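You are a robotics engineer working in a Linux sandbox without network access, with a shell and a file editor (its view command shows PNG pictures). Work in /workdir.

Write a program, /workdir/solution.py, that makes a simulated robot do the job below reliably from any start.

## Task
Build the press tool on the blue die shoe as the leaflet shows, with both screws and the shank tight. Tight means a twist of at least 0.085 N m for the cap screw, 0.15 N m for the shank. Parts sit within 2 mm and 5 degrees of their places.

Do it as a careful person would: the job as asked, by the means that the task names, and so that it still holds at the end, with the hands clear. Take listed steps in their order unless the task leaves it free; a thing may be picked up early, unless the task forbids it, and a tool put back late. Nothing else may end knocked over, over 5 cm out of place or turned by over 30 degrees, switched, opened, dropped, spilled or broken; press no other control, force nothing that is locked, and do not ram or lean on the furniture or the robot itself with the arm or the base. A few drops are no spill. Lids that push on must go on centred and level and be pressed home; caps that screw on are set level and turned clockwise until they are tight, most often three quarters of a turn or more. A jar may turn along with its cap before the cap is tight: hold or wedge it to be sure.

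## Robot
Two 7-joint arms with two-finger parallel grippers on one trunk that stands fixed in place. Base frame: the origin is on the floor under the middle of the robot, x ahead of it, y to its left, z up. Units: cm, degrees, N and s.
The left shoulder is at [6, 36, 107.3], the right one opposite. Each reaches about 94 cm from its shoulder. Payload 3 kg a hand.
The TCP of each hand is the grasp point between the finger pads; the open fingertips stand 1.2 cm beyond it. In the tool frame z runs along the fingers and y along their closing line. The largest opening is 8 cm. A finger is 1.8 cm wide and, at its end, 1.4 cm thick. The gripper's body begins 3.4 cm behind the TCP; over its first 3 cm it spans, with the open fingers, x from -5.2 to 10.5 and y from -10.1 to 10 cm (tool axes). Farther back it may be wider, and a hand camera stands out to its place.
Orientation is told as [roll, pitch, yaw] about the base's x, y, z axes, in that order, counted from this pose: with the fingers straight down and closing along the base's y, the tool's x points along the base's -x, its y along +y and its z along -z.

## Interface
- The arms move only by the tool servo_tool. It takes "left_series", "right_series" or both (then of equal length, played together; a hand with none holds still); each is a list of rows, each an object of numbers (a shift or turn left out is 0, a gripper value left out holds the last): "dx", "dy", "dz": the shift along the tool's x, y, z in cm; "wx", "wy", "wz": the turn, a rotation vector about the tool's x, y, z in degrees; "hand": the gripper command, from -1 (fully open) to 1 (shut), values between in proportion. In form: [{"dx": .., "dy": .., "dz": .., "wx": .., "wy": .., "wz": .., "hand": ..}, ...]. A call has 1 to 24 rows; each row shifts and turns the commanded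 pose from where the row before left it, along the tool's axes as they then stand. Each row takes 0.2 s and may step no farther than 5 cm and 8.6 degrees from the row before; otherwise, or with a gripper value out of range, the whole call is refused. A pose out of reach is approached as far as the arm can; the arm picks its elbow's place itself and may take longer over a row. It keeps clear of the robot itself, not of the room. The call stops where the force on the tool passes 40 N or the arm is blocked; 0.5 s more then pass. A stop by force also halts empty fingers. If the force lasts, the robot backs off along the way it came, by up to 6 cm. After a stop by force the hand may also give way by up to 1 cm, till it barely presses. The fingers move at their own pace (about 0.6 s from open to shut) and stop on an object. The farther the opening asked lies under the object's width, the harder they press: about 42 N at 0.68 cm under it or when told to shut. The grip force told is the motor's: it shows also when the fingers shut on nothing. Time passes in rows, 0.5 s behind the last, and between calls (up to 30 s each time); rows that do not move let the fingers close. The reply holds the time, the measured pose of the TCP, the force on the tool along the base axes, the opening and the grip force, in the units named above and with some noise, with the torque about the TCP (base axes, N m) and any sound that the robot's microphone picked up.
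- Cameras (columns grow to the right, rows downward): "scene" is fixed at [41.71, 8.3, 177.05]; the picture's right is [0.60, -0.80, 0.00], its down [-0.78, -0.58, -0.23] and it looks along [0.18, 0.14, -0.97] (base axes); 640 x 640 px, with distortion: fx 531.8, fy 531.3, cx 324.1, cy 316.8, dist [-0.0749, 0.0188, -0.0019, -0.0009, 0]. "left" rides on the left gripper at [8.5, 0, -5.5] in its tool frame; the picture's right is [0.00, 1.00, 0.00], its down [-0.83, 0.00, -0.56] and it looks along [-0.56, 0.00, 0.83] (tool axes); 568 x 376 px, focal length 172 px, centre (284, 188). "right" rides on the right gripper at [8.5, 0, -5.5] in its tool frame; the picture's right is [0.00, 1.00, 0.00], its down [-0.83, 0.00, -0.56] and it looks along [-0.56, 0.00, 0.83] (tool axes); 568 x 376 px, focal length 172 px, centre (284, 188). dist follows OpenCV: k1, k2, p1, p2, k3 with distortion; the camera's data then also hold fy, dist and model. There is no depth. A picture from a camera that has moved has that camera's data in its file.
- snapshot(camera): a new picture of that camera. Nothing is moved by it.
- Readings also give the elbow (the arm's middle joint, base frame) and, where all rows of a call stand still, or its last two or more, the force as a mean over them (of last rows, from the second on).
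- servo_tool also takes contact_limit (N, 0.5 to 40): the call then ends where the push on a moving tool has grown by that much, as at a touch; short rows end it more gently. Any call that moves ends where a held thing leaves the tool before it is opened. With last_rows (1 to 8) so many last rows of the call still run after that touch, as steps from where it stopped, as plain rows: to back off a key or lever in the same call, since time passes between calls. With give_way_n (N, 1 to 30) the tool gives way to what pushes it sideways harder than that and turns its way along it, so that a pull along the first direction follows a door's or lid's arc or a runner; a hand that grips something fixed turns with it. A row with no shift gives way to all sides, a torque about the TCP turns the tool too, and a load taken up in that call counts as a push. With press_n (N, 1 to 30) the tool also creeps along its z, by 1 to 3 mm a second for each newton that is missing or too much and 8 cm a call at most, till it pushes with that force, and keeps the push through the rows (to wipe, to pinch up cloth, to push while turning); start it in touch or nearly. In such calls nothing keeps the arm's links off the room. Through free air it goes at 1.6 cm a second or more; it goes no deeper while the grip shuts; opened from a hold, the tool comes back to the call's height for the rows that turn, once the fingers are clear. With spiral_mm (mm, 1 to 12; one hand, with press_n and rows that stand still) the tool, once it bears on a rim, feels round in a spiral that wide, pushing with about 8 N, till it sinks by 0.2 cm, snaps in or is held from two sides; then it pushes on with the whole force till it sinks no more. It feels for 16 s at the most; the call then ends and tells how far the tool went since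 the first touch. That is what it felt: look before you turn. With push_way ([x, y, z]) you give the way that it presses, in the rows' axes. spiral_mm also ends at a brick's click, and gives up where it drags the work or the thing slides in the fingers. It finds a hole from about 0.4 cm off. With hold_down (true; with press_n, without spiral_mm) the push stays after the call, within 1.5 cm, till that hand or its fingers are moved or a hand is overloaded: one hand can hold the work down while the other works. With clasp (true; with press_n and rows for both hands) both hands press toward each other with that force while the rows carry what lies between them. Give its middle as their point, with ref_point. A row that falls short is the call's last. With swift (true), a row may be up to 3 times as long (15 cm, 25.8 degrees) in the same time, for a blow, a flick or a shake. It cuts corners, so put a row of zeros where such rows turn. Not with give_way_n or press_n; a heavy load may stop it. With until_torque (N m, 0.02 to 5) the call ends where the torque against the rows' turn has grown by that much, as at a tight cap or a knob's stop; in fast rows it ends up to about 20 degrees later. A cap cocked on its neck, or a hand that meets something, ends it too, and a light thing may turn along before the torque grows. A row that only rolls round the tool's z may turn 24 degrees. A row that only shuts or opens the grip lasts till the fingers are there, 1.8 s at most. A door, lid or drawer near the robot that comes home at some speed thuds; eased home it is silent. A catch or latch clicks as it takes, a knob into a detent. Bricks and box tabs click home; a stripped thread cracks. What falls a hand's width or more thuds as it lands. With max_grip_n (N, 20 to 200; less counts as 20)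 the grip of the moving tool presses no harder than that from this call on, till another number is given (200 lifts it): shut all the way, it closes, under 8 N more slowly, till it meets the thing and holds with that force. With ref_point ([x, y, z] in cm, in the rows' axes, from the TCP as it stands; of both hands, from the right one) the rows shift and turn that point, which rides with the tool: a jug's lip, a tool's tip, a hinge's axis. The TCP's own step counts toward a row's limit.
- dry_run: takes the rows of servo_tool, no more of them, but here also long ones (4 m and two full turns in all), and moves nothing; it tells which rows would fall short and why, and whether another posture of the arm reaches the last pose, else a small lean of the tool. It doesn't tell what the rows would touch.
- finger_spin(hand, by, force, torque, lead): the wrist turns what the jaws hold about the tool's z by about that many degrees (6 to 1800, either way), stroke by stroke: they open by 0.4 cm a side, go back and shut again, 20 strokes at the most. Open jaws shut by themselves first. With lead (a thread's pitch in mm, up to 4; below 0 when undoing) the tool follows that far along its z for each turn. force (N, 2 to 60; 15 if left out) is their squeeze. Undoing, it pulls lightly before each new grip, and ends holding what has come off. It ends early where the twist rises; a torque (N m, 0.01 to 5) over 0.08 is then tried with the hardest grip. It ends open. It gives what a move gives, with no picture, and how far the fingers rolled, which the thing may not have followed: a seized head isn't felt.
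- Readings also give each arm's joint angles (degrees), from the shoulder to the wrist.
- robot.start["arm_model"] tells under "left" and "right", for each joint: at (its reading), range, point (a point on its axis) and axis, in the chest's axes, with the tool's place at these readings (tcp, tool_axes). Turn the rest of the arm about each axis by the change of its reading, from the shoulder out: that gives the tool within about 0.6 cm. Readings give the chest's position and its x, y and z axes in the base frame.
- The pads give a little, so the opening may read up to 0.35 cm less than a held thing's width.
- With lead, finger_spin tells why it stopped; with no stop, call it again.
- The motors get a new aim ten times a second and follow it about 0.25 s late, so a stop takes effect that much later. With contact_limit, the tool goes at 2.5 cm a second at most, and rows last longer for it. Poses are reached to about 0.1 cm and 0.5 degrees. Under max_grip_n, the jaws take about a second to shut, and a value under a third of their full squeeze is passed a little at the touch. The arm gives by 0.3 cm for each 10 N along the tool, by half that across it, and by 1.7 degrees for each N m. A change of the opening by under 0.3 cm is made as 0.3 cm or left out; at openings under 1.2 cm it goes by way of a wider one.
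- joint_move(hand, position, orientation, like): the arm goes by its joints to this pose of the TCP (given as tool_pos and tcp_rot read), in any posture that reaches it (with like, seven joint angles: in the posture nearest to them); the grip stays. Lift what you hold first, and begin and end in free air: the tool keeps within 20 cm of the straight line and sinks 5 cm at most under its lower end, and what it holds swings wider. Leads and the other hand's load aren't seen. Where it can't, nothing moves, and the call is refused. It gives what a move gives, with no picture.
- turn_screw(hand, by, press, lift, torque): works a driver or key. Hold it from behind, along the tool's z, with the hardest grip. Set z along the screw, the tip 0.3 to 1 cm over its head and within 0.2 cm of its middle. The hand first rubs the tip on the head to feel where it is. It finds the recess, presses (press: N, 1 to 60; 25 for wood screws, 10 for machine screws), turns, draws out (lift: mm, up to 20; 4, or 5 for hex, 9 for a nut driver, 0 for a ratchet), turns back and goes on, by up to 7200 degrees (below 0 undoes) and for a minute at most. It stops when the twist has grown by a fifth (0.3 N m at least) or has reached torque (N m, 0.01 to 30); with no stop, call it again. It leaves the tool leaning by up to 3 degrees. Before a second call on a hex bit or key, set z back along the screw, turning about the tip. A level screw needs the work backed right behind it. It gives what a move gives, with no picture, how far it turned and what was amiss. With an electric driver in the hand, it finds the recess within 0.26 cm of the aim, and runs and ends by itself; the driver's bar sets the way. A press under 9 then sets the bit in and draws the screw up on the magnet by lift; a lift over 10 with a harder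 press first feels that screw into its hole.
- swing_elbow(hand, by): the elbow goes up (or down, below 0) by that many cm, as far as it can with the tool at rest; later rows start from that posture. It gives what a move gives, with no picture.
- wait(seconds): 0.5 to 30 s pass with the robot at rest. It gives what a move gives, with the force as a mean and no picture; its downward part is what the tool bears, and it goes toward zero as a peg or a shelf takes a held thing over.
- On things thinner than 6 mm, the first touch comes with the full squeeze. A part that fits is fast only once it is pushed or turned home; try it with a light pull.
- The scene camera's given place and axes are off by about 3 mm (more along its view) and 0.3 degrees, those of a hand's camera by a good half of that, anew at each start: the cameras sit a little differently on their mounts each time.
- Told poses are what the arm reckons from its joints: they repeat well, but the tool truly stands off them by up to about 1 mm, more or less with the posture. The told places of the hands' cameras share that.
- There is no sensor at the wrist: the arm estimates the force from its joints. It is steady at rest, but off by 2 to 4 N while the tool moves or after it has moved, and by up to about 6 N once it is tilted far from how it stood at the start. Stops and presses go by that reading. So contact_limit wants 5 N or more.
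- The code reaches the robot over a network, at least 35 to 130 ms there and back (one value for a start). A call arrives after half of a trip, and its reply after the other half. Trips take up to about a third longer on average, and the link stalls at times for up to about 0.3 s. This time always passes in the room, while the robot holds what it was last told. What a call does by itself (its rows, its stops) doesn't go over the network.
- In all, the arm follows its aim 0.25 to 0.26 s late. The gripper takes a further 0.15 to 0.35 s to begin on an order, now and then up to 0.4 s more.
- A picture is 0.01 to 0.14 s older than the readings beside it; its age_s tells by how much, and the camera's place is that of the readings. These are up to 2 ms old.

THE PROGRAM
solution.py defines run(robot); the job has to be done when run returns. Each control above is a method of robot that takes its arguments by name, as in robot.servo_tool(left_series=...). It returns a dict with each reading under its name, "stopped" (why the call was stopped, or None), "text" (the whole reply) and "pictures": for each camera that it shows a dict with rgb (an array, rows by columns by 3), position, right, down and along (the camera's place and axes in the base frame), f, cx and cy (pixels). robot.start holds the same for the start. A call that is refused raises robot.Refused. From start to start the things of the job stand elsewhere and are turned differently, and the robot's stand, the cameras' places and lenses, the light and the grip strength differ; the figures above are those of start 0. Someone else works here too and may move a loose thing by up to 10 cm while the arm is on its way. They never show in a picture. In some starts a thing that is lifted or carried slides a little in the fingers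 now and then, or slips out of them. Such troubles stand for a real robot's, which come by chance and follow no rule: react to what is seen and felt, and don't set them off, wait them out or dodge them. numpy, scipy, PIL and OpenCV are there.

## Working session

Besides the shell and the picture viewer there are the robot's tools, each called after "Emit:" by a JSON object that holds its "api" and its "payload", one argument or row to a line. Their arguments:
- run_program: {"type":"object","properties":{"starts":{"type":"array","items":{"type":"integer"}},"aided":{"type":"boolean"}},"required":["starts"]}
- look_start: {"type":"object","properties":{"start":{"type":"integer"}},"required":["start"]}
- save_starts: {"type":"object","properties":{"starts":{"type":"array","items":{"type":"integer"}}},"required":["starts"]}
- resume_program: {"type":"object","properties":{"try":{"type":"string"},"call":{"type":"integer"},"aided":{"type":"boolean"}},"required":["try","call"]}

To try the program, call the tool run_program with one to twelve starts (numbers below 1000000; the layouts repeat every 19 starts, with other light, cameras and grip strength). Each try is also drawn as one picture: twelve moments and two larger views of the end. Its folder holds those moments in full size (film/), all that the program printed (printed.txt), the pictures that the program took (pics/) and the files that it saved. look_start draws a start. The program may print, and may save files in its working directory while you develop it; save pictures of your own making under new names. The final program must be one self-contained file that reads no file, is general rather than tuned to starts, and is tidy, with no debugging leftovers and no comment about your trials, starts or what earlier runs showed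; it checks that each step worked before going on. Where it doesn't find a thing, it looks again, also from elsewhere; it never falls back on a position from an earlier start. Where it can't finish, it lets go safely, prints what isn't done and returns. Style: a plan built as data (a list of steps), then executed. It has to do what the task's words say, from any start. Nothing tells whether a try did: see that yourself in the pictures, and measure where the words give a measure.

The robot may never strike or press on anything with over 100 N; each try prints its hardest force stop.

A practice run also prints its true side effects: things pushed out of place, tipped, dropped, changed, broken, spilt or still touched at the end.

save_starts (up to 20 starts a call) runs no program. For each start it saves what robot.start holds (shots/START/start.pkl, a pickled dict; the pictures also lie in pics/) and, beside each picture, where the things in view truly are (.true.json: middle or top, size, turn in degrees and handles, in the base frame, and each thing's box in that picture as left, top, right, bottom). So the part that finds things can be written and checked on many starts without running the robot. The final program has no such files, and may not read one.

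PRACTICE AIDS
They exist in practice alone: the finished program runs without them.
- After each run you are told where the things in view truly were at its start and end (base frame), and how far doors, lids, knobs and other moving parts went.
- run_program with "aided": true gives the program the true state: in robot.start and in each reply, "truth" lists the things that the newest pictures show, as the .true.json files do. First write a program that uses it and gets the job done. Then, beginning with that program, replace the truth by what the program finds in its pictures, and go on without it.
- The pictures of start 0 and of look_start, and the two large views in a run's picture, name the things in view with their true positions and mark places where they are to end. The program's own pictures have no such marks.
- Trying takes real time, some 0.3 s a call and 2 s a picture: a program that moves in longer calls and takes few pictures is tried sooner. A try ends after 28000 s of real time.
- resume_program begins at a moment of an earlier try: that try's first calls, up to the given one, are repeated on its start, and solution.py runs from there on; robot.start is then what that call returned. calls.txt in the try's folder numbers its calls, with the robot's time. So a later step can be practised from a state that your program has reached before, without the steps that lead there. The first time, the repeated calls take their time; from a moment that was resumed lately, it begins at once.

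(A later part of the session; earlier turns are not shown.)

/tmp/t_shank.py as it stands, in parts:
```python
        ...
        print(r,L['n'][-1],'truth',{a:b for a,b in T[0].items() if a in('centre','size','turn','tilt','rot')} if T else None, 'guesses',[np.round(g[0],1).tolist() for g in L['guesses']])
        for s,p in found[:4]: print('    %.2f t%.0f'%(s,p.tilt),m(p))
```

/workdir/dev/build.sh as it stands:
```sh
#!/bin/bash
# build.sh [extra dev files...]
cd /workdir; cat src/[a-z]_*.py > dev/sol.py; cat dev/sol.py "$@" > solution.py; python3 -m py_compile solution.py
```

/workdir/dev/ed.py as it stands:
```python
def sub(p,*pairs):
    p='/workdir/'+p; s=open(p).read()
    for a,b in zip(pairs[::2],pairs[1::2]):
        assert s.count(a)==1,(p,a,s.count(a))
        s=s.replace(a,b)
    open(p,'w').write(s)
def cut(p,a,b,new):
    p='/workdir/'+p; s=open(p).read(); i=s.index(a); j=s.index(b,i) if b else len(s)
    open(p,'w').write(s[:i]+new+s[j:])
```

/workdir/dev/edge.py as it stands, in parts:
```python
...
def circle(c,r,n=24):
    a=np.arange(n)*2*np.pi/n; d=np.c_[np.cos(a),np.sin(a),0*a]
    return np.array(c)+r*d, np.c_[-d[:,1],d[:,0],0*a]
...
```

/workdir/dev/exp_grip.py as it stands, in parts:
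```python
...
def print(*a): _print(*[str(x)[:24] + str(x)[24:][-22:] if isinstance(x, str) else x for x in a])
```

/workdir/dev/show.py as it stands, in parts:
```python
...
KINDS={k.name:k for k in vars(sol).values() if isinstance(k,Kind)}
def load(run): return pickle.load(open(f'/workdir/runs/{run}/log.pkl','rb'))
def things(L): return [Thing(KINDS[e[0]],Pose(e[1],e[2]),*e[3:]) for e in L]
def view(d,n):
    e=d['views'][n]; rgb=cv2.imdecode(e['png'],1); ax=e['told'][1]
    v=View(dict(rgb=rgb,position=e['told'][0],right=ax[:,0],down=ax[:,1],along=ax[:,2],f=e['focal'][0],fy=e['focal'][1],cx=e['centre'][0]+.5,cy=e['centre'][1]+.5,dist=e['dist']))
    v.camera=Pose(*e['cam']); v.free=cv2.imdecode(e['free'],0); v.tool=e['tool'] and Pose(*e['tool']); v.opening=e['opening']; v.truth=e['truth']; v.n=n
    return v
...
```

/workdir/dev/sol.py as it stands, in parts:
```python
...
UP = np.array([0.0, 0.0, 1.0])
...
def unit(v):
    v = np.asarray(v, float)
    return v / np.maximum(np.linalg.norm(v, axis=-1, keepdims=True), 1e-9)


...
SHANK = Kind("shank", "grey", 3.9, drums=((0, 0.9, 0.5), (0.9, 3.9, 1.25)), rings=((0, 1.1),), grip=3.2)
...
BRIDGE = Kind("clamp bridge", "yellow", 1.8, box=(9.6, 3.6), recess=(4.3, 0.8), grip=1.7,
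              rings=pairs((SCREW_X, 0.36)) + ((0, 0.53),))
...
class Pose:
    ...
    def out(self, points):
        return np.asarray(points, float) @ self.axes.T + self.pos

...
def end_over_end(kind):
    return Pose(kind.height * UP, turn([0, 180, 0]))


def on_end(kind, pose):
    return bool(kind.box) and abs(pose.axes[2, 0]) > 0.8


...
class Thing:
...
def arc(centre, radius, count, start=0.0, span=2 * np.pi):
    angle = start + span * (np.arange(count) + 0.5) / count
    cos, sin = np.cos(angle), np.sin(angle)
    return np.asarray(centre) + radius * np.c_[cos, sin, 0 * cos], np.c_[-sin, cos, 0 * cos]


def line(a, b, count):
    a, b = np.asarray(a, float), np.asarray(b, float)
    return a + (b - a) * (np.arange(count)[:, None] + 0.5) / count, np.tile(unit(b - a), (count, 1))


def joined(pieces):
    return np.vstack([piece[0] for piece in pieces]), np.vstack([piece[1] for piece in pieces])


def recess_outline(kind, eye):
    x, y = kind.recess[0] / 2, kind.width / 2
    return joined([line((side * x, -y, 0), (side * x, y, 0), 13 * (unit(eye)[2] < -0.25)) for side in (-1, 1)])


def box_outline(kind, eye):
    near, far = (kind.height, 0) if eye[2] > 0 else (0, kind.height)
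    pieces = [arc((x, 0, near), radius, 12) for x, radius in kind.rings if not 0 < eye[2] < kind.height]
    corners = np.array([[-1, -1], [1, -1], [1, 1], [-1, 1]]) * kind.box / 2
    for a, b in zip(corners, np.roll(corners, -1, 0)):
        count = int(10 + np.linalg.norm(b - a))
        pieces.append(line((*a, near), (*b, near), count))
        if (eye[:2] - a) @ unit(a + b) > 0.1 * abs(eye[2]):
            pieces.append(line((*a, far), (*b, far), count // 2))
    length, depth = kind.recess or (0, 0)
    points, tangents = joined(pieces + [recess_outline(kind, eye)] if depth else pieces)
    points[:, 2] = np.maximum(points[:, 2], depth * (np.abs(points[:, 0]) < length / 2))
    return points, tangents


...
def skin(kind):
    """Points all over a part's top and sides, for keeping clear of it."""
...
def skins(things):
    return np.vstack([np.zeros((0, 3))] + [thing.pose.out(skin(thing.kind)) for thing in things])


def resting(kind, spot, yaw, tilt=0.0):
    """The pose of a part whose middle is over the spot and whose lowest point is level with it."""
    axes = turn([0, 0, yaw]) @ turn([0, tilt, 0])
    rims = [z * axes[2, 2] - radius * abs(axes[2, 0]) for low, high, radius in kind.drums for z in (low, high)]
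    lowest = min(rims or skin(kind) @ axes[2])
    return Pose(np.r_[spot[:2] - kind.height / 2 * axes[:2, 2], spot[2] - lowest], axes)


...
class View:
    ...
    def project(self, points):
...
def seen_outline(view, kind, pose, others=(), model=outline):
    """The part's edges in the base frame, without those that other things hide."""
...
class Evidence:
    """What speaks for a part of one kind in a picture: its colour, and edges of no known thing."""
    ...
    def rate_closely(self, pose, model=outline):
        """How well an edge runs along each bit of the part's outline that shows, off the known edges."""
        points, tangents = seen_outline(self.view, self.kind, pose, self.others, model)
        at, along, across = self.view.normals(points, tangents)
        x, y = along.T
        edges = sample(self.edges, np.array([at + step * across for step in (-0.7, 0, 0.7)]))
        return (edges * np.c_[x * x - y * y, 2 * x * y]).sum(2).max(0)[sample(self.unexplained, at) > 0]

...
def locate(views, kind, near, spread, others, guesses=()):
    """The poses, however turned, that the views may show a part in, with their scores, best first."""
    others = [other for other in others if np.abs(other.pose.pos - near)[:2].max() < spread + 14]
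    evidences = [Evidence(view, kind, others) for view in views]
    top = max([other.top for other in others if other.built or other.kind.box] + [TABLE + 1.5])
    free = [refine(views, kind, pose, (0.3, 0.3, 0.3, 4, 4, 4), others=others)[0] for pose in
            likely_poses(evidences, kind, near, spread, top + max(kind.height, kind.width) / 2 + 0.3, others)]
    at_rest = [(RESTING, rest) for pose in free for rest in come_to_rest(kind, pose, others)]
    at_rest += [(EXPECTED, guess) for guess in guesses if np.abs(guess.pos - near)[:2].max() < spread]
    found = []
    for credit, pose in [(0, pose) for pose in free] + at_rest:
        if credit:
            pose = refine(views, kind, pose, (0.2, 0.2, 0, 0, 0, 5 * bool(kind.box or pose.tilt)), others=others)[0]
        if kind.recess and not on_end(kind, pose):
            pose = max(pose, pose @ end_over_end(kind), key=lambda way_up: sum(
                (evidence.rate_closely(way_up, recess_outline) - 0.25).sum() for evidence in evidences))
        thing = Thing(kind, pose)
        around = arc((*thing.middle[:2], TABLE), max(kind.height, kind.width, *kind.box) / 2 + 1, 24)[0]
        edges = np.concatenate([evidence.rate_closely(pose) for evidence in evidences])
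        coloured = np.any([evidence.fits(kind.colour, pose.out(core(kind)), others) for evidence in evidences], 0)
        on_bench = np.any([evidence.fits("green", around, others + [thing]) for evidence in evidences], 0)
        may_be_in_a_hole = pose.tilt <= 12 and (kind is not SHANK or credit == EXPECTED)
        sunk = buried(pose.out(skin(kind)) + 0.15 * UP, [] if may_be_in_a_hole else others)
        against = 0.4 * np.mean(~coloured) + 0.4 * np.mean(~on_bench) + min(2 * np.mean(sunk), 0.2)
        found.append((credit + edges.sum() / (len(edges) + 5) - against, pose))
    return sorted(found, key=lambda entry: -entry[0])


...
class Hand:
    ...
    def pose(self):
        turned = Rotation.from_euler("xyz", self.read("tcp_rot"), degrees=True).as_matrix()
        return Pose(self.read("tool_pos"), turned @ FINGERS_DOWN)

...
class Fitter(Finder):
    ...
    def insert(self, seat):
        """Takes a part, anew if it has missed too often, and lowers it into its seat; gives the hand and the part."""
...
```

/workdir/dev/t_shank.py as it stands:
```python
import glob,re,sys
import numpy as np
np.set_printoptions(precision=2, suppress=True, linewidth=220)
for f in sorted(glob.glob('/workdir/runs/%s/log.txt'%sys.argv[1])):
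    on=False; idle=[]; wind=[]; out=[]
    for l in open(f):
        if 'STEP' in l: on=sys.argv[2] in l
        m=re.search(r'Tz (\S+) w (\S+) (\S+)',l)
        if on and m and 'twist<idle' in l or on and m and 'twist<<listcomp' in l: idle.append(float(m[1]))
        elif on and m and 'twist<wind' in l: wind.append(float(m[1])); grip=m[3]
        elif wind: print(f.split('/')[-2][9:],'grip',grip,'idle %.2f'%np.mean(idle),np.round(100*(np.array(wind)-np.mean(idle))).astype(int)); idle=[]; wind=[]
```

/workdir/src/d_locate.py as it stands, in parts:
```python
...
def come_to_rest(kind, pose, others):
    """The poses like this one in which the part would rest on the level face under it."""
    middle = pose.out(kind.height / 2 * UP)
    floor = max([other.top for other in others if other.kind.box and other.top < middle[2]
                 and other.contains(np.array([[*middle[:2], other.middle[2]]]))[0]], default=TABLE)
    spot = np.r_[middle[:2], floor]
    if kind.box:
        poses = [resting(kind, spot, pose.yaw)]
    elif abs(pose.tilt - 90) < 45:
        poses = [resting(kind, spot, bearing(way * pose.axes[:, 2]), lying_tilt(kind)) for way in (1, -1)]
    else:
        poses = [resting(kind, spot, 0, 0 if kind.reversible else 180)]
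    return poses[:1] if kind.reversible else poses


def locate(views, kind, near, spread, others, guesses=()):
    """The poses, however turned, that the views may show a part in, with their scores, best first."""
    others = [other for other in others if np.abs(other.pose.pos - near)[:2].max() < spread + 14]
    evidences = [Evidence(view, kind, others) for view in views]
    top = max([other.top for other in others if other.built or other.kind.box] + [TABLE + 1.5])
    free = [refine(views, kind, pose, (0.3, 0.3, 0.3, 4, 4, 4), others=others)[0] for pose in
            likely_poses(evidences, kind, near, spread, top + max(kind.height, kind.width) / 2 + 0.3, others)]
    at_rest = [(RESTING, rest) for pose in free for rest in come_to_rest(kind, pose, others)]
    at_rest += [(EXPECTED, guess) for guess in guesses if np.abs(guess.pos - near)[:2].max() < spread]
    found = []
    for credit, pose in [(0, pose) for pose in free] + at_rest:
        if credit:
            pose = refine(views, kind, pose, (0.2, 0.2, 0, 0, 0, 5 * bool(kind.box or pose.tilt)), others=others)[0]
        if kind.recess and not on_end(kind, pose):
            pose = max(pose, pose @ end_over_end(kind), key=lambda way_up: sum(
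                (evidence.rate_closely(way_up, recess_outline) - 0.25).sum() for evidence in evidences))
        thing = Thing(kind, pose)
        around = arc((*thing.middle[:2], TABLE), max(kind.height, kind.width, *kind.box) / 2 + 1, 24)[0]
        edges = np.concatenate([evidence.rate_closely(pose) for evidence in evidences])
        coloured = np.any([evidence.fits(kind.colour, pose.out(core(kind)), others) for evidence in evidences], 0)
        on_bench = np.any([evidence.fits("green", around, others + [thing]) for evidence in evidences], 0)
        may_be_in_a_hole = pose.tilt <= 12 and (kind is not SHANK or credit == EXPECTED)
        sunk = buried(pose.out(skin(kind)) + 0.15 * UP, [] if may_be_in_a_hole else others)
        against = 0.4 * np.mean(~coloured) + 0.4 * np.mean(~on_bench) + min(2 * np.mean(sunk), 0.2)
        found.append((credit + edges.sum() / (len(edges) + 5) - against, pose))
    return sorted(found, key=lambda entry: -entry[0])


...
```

```bash
cd /workdir && python3 - <<'EOF'
import sys; sys.path.insert(0,'dev')
from ed import sub
sub('src/d_locate.py',
"""        poses = [resting(kind, spot, 0, 0 if kind.reversible else 180)]
""",
"""        poses = [resting(kind, spot, 0, tilt) for tilt in (0, 180) if tilt or kind.reversible or kind is SHANK]
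""",
"""        against = 0.4 * np.mean(~coloured) + 0.4 * np.mean(~on_bench) + min(2 * np.mean(sunk), 0.2)
""",
"""        adrift = not credit and KDTree(skins(others)).query(pose.out(skin(kind)))[0].min() > 0.9
        against = 0.4 * np.mean(~coloured) + 0.4 * np.mean(~on_bench) + min(2 * np.mean(sunk), 0.2) + 0.06 * adrift
""")
EOF
dev/build.sh; sed -i 's/found\[:4\]/found[:3]/' /tmp/t_shank.py; (timeout 550 python3 /tmp/t_shank.py 029_start39,029_start38 > /tmp/s1.txt 2>&1 & timeout 550 python3 /tmp/t_shank.py 039 > /tmp/s2.txt 2>&1; wait); cat /tmp/s1.txt /tmp/s2.txt | cut -c1-160
cat > /tmp/t_one.py <<'EOF'
import sys, glob, os; sys.path.insert(0,'/workdir/dev')
from show import *
np.set_printoptions(precision=2, suppress=True)
d=load(sys.argv[1])
for L in d.get('locs',[]):
    if L['n'][-1] not in map(int,sys.argv[2:]): continue
    V=[view(d,n) for n in L['n']]; k=KINDS[L['kind']]
    found=locate(V,k,L['near'],L['spread'],things(L['others']),[Pose(*g) for g in L['guesses']])
    m=lambda p:Thing(k,p).middle
    T=[t for v in V for t in v.truth if t['name'].endswith(k.name)]
    print(L['n'],L['spread'],'truth',[{a:b for a,b in t.items() if a in('centre','tilt')} for t in T[:2]])
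    for s,p in found[:4]: print('    %.2f t%.0f'%(s,p.tilt),m(p))
EOF
python3 /tmp/t_one.py 031_start57 564
```

```text
029_start38 1402 truth {'centre': [66.0, 7.2, 86.0], 'size': [2.5, 2.5, 3.9], 'tilt': 0} guesses [[65.9, 7.0, 87.8], [56.1, 30.2, 75.7], [66.0, 7.0, 84.0]]
    0.82 t0 [65.96  7.17 86.  ]
    0.72 t0 [65.97  7.17 86.45]
    0.72 t0 [65.97  7.17 86.45]
029_start39 1188 truth {'centre': [60.6, 8.6, 75.9], 'size': [2.5, 2.5, 3.9], 'tilt': 0} guesses [[60.7, 6.7, 89.7], [60.5, 16.5, 75.7], [61.0, -3.0, 84.0]]
    0.90 t0 [60.63  8.63 75.95]
    0.89 t0 [60.59  8.6  75.95]
    0.89 t0 [60.61  8.58 75.95]
039_start71 1071 truth {'centre': [75.2, 20.1, 75.9], 'size': [2.5, 2.5, 3.9], 'tilt': 180} guesses [[75.3, 11.4, 89.7], [73.6, 26.6, 75.7], [76.0, 7.0, 84.0]]
    0.86 t0 [75.28 20.17 75.95]
    0.86 t0 [75.28 20.17 75.95]
    0.86 t0 [75.29 20.21 75.95]
[558, 561, 564] 3.0 truth [{'centre': [52.5, 8.6, 74.9], 'tilt': 180}, {'centre': [52.5, 8.6, 74.9], 'tilt': 180}]
    0.91 t180 [52.52  8.6  74.9 ]
    0.91 t180 [52.52  8.6  74.9 ]
    0.91 t180 [52.52  8.6  74.9 ]
    0.79 t180 [52.52  8.6  74.95]
```

```bash
cd /workdir && cat > /tmp/t_v.py <<'EOF'
import sys, glob, os; sys.path.insert(0,'/workdir/dev')
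from show import *
rows=[]
for run,n in (('039_start71',1071),('029_start39',1188),('029_start44',934)):
  d=load(run)
  L=[L for L in d['locs'] if L['n'][-1]==n][0]
  V=[view(d,n) for n in L['n']]; k=KINDS[L['kind']]; oth=things(L['others'])
  T=[t for v in V for t in v.truth if t['name'].endswith(k.name)][0]
  found=locate(V,k,L['near'],L['spread'],oth,[Pose(*g) for g in L['guesses']])
  P=[next(p for s,p in found if abs(p.tilt-t)<1) for t in (0,180)]
  row=[]
  for v in V:
    c=v.project(np.array(T['centre'])[None])[0]; l,t=np.round(c-28).astype(int); sc=5
    for p in (None,P[0 if T['tilt'] else 1]):
        im=cv2.resize(v.rgb[t:t+56,l:l+56].astype(np.uint8),None,fx=sc,fy=sc,interpolation=cv2.INTER_CUBIC)
        if p:
            pts,_=seen_outline(v,k,p,oth)
            for q in v.project(pts): cv2.circle(im,tuple(np.round(((q+.5-[l,t])*sc-.5)*16).astype(int).tolist()),16,(255,0,255),-1,cv2.LINE_AA,4)
        row.append(im)
    print(run,[np.round(Evidence(v,k,oth).rate_closely(p).mean(),2) for p in P])
  rows.append(np.hstack(row))
cv2.imwrite('/tmp/v.png',np.vstack(rows)[...,::-1])
EOF
python3 /tmp/t_v.py
```

```text
039_start71 [np.float64(0.8), np.float64(0.66)]
039_start71 [np.float64(0.89), np.float64(0.67)]
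039_start71 [np.float64(0.8), np.float64(0.79)]
029_start39 [np.float64(0.81), np.float64(0.39)]
029_start39 [np.float64(0.92), np.float64(0.64)]
029_start39 [np.float64(0.92), np.float64(0.71)]
029_start44 [np.float64(0.79), np.float64(0.83)]
029_start44 [np.float64(0.74), np.float64(0.69)]
029_start44 [np.float64(0.86), np.float64(0.8)]
```

View /tmp/v.png

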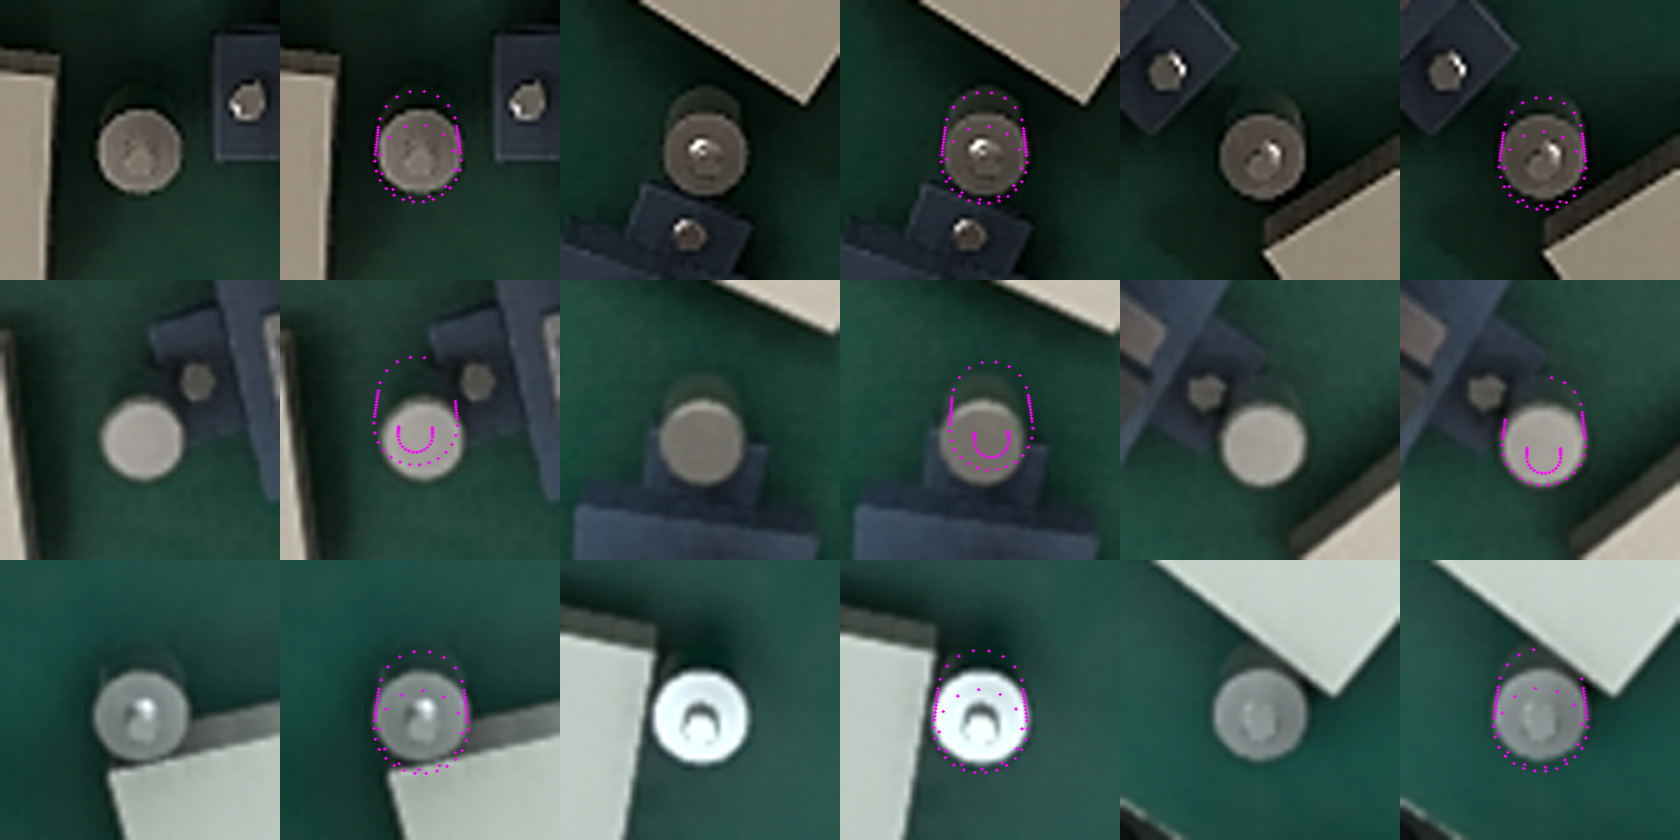

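```bash
cd /workdir && cat > /tmp/t_stub.py <<'EOF'
import sys, glob, os; sys.path.insert(0,'/workdir/dev')
from show import *
def stub(kind, eye): return arc((0,0,0.3), 0.5, 16*(unit(eye)[2]<-0.25))
k=SHANK
for r in sorted(glob.glob('/workdir/runs/0[23]*')):
  run=os.path.basename(r)
  if run[:3] not in('029','039','031','033','035'): continue
  try: d=load(run)
  except Exception: continue
  for L in [L for L in d.get('locs',[]) if L['kind']=='shank' and L['spread']<4][:12]:
    V=[view(d,n) for n in L['n']]; oth=things(L['others'])
    T=[t for v in V for t in v.truth if t['name'].endswith(k.name)]
    if not T or T[0]['tilt'] not in(0,180): continue
    T=T[0]; p=Pose(np.array(T['centre'])-1.95*UP)@end_over_end(k)
    e=[Evidence(v,k,oth).rate_closely(p,stub) for v in V]
    print(run,L['n'][-1],T['tilt'],[np.round(x.mean(),2) for x in e if len(x)])
EOF
python3 /tmp/t_stub.py 2>&1 | sed 's/np.float64//g'
```

```text
029_start38 1402 0 [(0.04), (0.02)]
029_start39 1188 0 [(0.15), (0.03)]
029_start44 934 180 [(0.25), (0.52), (0.48)]
029_start44 956 180 [(0.64), (0.39), (0.3)]
029_start44 974 180 [(0.25), (0.52), (0.52)]
029_start44 993 180 [(0.46), (0.55), (0.12)]
029_start45 889 0 [(0.09), (-0.01)]
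029_start53 1469 0 [(0.11), (0.01)]
029_start55 991 0 [(0.13), (0.06), (0.21)]
039_start71 1071 180 [(0.48), (0.31), (0.53)]
```

```bash
cd /workdir && python3 - <<'EOF'
import sys; sys.path.insert(0,'dev')
from ed import sub
sub('src/b_parts.py',
'''def recess_outline(kind, eye):
    x, y = kind.recess[0] / 2, kind.width / 2
    return joined([line((side * x, -y, 0), (side * x, y, 0), 13 * (unit(eye)[2] < -0.25)) for side in (-1, 1)])
''',
'''def foot_outline(kind, eye):
    """The edges that tell a part's foot from its top: the shank's thread, or the bridge's recess."""
    from_below = unit(eye)[2] < -0.25
    if kind is SHANK:
        return arc(0.3 * UP, kind.drums[0][2], 16 * from_below)
    x, y = kind.recess[0] / 2, kind.width / 2
    return joined([line((side * x, -y, 0), (side * x, y, 0), 13 * from_below) for side in (-1, 1)])
''',
'[recess_outline(kind, eye)]','[foot_outline(kind, eye)]')
sub('src/d_locate.py',
"if kind.recess and not on_end(kind, pose):","if (kind is BRIDGE and not on_end(kind, pose)) or (kind is SHANK and abs(pose.tilt - 90) > 60):",
"way_up, recess_outline","way_up, foot_outline")
EOF
grep -n recess_outline src/* dev/*.py | grep -v dev/sol.py; dev/build.sh;  (timeout 550 python3 /tmp/t_shank.py 029_start39,029_start38,029_start5,029_start45 > /tmp/s1.txt 2>&1 & timeout 550 python3 /tmp/t_shank.py 039 > /tmp/s2.txt 2>&1; python3 /tmp/t_one.py 029_start44 934 956 993 1152 >> /tmp/s2.txt; wait); cat /tmp/s1.txt /tmp/s2.txt | cut -c1-130
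```

```text
029_start38 1402 truth {'centre': [66.0, 7.2, 86.0], 'size': [2.5, 2.5, 3.9], 'tilt': 0} guesses [[65.9, 7.0, 87.8], [56.1, 30.2, 
    0.82 t0 [65.96  7.17 86.  ]
    0.72 t0 [65.97  7.17 86.45]
    0.72 t0 [65.97  7.17 86.45]
029_start39 1188 truth {'centre': [60.6, 8.6, 75.9], 'size': [2.5, 2.5, 3.9], 'tilt': 0} guesses [[60.7, 6.7, 89.7], [60.5, 16.5, 
    0.90 t0 [60.63  8.63 75.95]
    0.89 t0 [60.59  8.6  75.95]
    0.89 t0 [60.61  8.58 75.95]
029_start45 889 truth {'centre': [61.1, 2.1, 86.0], 'size': [2.5, 2.5, 3.9], 'tilt': 0} guesses [[61.1, 2.0, 87.5], [48.3, 20.4, 7
    0.78 t0 [61.05  2.14 86.  ]
    0.61 t0 [61.05  2.14 86.45]
    0.60 t17 [61.36  2.08 86.14]
029_start53 1469 truth {'centre': [56.0, -7.8, 86.0], 'size': [2.5, 2.5, 3.9], 'tilt': 0} guesses [[56.0, -8.1, 87.7], [48.9, 10.0
    0.93 t0 [56.03 -7.84 86.  ]
    0.76 t0 [56.03 -7.83 86.45]
    0.76 t0 [56.04 -7.83 86.45]
029_start55 991 truth {'centre': [55.7, 28.0, 77.6], 'size': [2.5, 2.5, 3.9], 'tilt': 0} guesses [[55.6, 28.0, 94.7], [55.7, 28.1,
    0.92 t0 [55.69 28.06 77.65]
    0.78 t0 [55.64 28.19 78.55]
    0.78 t0 [55.64 28.21 78.55]
039_start71 1071 truth {'centre': [75.2, 20.1, 75.9], 'size': [2.5, 2.5, 3.9], 'tilt': 180} guesses [[75.3, 11.4, 89.7], [73.6, 26
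    0.75 t180 [75.29 20.21 75.95]
    0.75 t180 [75.28 20.17 75.95]
    0.75 t180 [75.28 20.17 75.95]
[928, 931, 934] 3.0 truth [{'centre': [46.1, 8.9, 75.9], 'tilt': 180}, {'centre': [46.1, 8.9, 75.9], 'tilt': 180}]
    0.80 t180 [46.11  8.94 75.95]
    0.80 t180 [46.12  8.93 75.95]
    0.80 t180 [46.11  8.94 75.95]
    0.80 t180 [46.12  8.92 75.95]
[950, 953, 956] 3.0 truth [{'centre': [46.1, 8.9, 75.9], 'tilt': 180}, {'centre': [46.1, 8.9, 75.9], 'tilt': 180}]
    0.81 t180 [46.13  8.93 75.95]
    0.81 t180 [46.14  8.93 75.95]
    0.80 t180 [46.14  8.94 75.95]
    0.75 t180 [46.26  8.99 75.95]
[987, 990, 993] 3.0 truth [{'centre': [46.3, 8.4, 76.0], 'tilt': 180}, {'centre': [46.3, 8.4, 76.0], 'tilt': 180}]
    0.81 t180 [46.29  8.39 75.95]
    0.81 t180 [46.29  8.38 75.95]
    0.70 t179 [46.28  8.4  76.15]
    0.48 t180 [45.91  8.56 75.95]
[1146, 1149, 1152] 3.0 truth [{'centre': [46.6, -3.6, 76.0], 'tilt': 180}, {'centre': [46.6, -3.6, 76.0], 'tilt': 180}]
    0.74 t180 [46.62 -3.53 75.95]
    0.73 t180 [46.63 -3.57 75.95]
    0.72 t180 [46.63 -3.53 75.95]
    0.67 t180 [46.65 -3.71 75.95]
```

```bash
cd /workdir && cat dev/fake.py; time python3 dev/fake.py 0,14 0.1 0 v q | tail -40
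```

```text
# fake.py layouts|all drop_probability [seed] [v] : kinematic stand-in to exercise the control flow and the planner
import os; os.environ['OMP_NUM_THREADS']=os.environ['OPENBLAS_NUM_THREADS']='1'
import sys,glob,pickle,time,traceback; sys.path.insert(0,'/workdir/dev')
import show, sol
from sol import *
from multiprocessing import Pool
np.set_printoptions(precision=1, suppress=True, linewidth=200); cv2.setNumThreads(1)
class Refused(Exception): pass
class Fake:
    Refused=Refused
    def __init__(s,lay,p,seed):
        s.start=pickle.load(open(f'/workdir/shots/{lay}/start.pkl','rb')); s.rng=np.random.default_rng([seed,lay]); s.p=p
        s.pose={h:Hand(s,h).pose for h in ('left','right')}; s.w={'left':8.,'right':8.}; s.held={'left':None,'right':None}; s.n=0; s.tz=0; s.true={}; s.log=[]; s.near=9
    def reply(s,stopped=None):
        r=dict(stopped=stopped,text='')
        for h,p in s.pose.items():
            r[h+'_tool_pos']=p.pos; r[h+'_tcp_rot']=Rotation.from_matrix(p.axes@FINGERS_DOWN).as_euler('xyz',degrees=True); r[h+'_grip_width']=s.w[h]; r[h+'_ft_torque']=[0,0,s.tz]; r[h+'_contact_force']=[0,0,0]; r[h+'_joint angles']=s.rng.normal(0,20,7)+[25,0,0,0,0,0,0]
        return r
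    def servo_tool(s,contact_limit=None,**k):
        (name,rows),=k.items(); h=name[:-7]; s.n+=1; b=s.b; assert 1<=len(rows)<=24
        who=[f.name for f in traceback.extract_stack()]; s.tz=.4*('wind' in who)
        drop=s.rng.integers(len(rows)) if s.held[h] and 'travel' in who and s.rng.random()<(s.p/2 if 'B' not in sys.argv else s.held[h].kind is BRIDGE and BRIDGE not in s.true and .4) else -1
        for i,r in enumerate(rows):
            d=np.array([r[c] for c in ('dx','dy','dz')]); w=np.array([r[c] for c in ('wx','wy','wz')])
            assert np.linalg.norm(d)<=5 and (np.linalg.norm(w)<=8.6 or (abs(w[2])<=24 and not d.any() and not w[:2].any())),r
            s.pose[h]=s.pose[h]@Pose(d,turn(w))
            if 'hand' in r:
                want=4*(1-r['hand'])
                if want>0: s.held[h]=None; s.w[h]=want
                elif 'push' in who: s.w[h]=0
                elif not s.held[h]:
                    t=min((t for t in b.things if t.kind.grip),key=lambda t:np.linalg.norm(np.vstack([t.pose.out(core(t.kind)),t.middle])-s.pose[h].pos,axis=1).min())
                    if s.w[h]>0: s.held[h]=t; s.w[h]=t.kind.width-.1
            if i==drop:
                t=s.held[h]; s.held[h]=None; s.w[h]=0; s.fall(t,s.pose[h].pos); return s.reply('the held thing left the tool')
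        return s.reply()
    def fall(s,t,at):
        k=t.kind; others=[o for o in s.b.things if o is not t]
        for _ in range(999):
            spot=np.r_[at[:2]+s.rng.normal(0,4+_/20,2),TABLE]
            p=resting(k,spot,s.rng.uniform(0,360),0 if (k.box and not k.recess) or (k.box and 'B' not in sys.argv and s.rng.random()<.5) or not k.box and (k.stands and s.rng.random()<.4) else lying_tilt(k)); P=p.out(skin(k))+.05*UP
            if not any(o.contains(P).any() or Thing(k,p).contains(o.pose.out(skin(o.kind))).any() for o in others): break
        s.true[k]=p; s.log.append('  DROP %s at %s tilt %.0f'%(k.name,spot,p.tilt))
    def joint_move(s,hand,position,orientation,like): return s.reply()
    def wait(s,seconds): return s.reply()
    def dry_run(s,**k): assert all(1<=len(r)<=24 for r in k.values()),k; return dict(text='ok')
    def snapshot(s,camera): return dict(pictures={camera:s.start['pictures'][camera]})
def job(a):
    lay,p,seed=a; R=Fake(lay,p,seed); t0=time.time()
    d=show.load([r for r in sorted(glob.glob('/workdir/runs/0[12][089]_start%d'%lay)) if os.path.exists(r+'/log.pkl')][-1].split('/')[-1])
    vs=[show.view(d,n) for n in sorted(d['views'])[1:6]]
    def overview(b,aside=0): O['overview'](b,aside); return vs[:4],vs[4]
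    def init(b,r): O['init'](b,r); R.b=b
    def refine_(views,kind,pose,*a,**k): r=O['refine'](views,kind,pose,*a,**k) if (views[0] in vs or 'v' in sys.argv) else 0; return r if views[0] in vs else (pose,.8)
    def locate_(views,kind,near,spread,others,guesses=()):
        if 'v' in sys.argv: O['locate'](views,kind,near,spread,others,guesses)
        p=R.true[kind]; return [(.9 if np.abs(Thing(kind,p).middle-near)[:2].max()<spread else .3,p)]
    def put(b,place,stance):
        k=b.load.thing.kind; R.log.append('  put %s %s tilt %.0f'%(k.name,place.pos,place.tilt)); R.true[k]=resting(k,np.r_[place.pos[:2],TABLE],0) if 5<place.tilt<30 else place; O['put'](b,place,stance)
    def snatch(b,t,h,tool,w):
        O['snatch'](b,t,h,tool,w); R.log.append('  snatch %s %s lean %.0f w %.1f'%(t.kind.name,h.side,180-tool.tilt,w)); R.true[t.kind]=resting(t.kind,np.r_[t.middle[:2],TABLE],R.rng.uniform(0,360),lying_tilt(t.kind))
    Fitter.snatch=snatch
    def push(b,t,*a):
        O['push'](b,t,*a); R.true[t.kind]=t.pose; h,tool=b.stance; R.log.append('  push %s to %s %s lean %.0f'%(t.kind.name,t.middle,h.side,180-tool.tilt))
    Fitter.push=push
    Finder.sight_seated=lambda b,*a,**k:O['seated'](b,*a,**k) and sys._getframe(1).f_code.co_name!='relocate'
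    def take(b,g):
        if g.thing.handled or g.cost>8: R.log.append('  take %s %s cost %.1f lean %s'%(g.thing.kind.name,g.hand.side,g.cost,[int(np.degrees(np.arcsin(-t.axes[2,0]))) for t in g.tools]))
        O['take'](b,g)
    Bench.overview=overview; Bench.__init__=init; Hand.calibrate=lambda h,v,shoe:shoe; sol.refine=refine_; sol.locate=locate_; Fitter.put_down=put; Fitter.take=take
    sol.find_slide=lambda v,k,h,d,kn:('v' in sys.argv and O['slide'](v,k,h,d,kn) and O['slide'](v,k,h,d,True),h)[1]; sol.search=lambda v,k,p,*a,**kw:O['search'](v,k,p,*a,**kw) if v[0] in vs else ('v' in sys.argv and O['search'](v,k,p,*a,**kw),p)[1]
    sol.has_toppled=lambda *a:('v' in sys.argv and O['top'](*a),False)[1]
    sol.print=lambda *a:R.log.append(' '.join(a)[:110]) if 'left the tool' not in a[0] else 0
    try: sol.run(R)
    except Exception: R.log.append(traceback.format_exc()[-600:])
    ok=R.log[-1].startswith('The press'); L=R.log[:-1] if ok else R.log
    if ok and 'q' in sys.argv: L=[]
    if not ok and 'q' in sys.argv: L=L[max([i for i,l in enumerate(L) if 'DROP' in l]+[0]):]
    return '\n'.join(['layout %d %s drops %d pushes %d calls %d %.0fs'%(lay,'ok' if ok else 'FAIL',sum('DROP' in l for l in R.log),sum(' push ' in l for l in R.log),R.n,time.time()-t0)]+list(dict.fromkeys(L)))
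O=dict(snatch=Fitter.snatch,top=has_toppled,push=Fitter.push,overview=Bench.overview,init=Bench.__init__,refine=refine,seated=Finder.sight_seated,locate=locate,put=Fitter.put_down,take=Fitter.take,slide=find_slide,search=search)
if __name__=='__main__':
    lays=range(19) if sys.argv[1]=='all' else map(int,sys.argv[1].split(',')); seed=int(sys.argv[3]) if sys.argv[3:] else 0
    for r in Pool(2).imap(job,[(l,float(sys.argv[2]),seed) for l in lays]): print(r,flush=True)
layout 0 ok drops 0 pushes 0 calls 497 24s
layout 14 ok drops 1 pushes 0 calls 589 49s
real	0m50.011s
user	1m9.807s
sys	0m3.721s
```

```bash
cd /workdir && time timeout 570 python3 dev/fake.py all 0.12 0 q | cut -c1-150 | tail -90
```

```text
layout 0 ok drops 0 pushes 0 calls 497 11s
layout 1 FAIL drops 1 pushes 1 calls 112 165s
  DROP guide pillar at [66.7 -8.2 74. ] tilt 90
  push guide pillar to [ 65.6 -11.   74.7] right lean 8
put in the right guide pillar: the guide pillar cannot be reached where it is
Not done: put in the right guide pillar; put in the left die bush; put in the right die bush; put in the strip
layout 2 ok drops 9 pushes 4 calls 966 57s
layout 3 ok drops 3 pushes 0 calls 582 17s
layout 4 ok drops 4 pushes 1 calls 731 31s
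layout 5 ok drops 3 pushes 1 calls 657 40s
layout 6 ok drops 6 pushes 0 calls 708 28s
layout 7 ok drops 2 pushes 0 calls 568 18s
layout 8 ok drops 2 pushes 0 calls 564 16s
layout 9 ok drops 8 pushes 2 calls 768 39s
layout 10 FAIL drops 2 pushes 4 calls 317 85s
  DROP punch plate at [87.9  6.7 74. ] tilt 0
  push punch plate to [88.   3.7 74.6] left lean 27
  push punch plate to [89.4  6.3 74.6] left lean 34
  push punch plate to [90.8  9.  74.6] left lean 34
  push punch plate to [90.9  6.  74.6] left lean 34
put in the punch plate: no grip is found for the punch plate
put in the punch plate: the punch plate cannot be reached where it is
Not done: put in the punch plate; put in the left punch; put in the right punch; put in the clamp bridge; put 
layout 11 ok drops 5 pushes 0 calls 663 17s
layout 12 ok drops 4 pushes 0 calls 648 27s
layout 13 FAIL drops 3 pushes 0 calls 458 130s
  DROP cap screw at [81.1 -8.4 74. ] tilt 85
put in the right cap screw: the cap screw cannot be reached where it is
Not done: put in the right cap screw; line up the bridge; run down the left cap screw; run down the right cap 
layout 14 ok drops 1 pushes 0 calls 589 28s
layout 15 ok drops 9 pushes 0 calls 903 43s
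real	9m30.022s
user	0m0.371s
sys	0m0.087s
```

```bash
cd /workdir && dev/build.sh dev/wrap.py dev/inject.py
```

```text
(no output)
```

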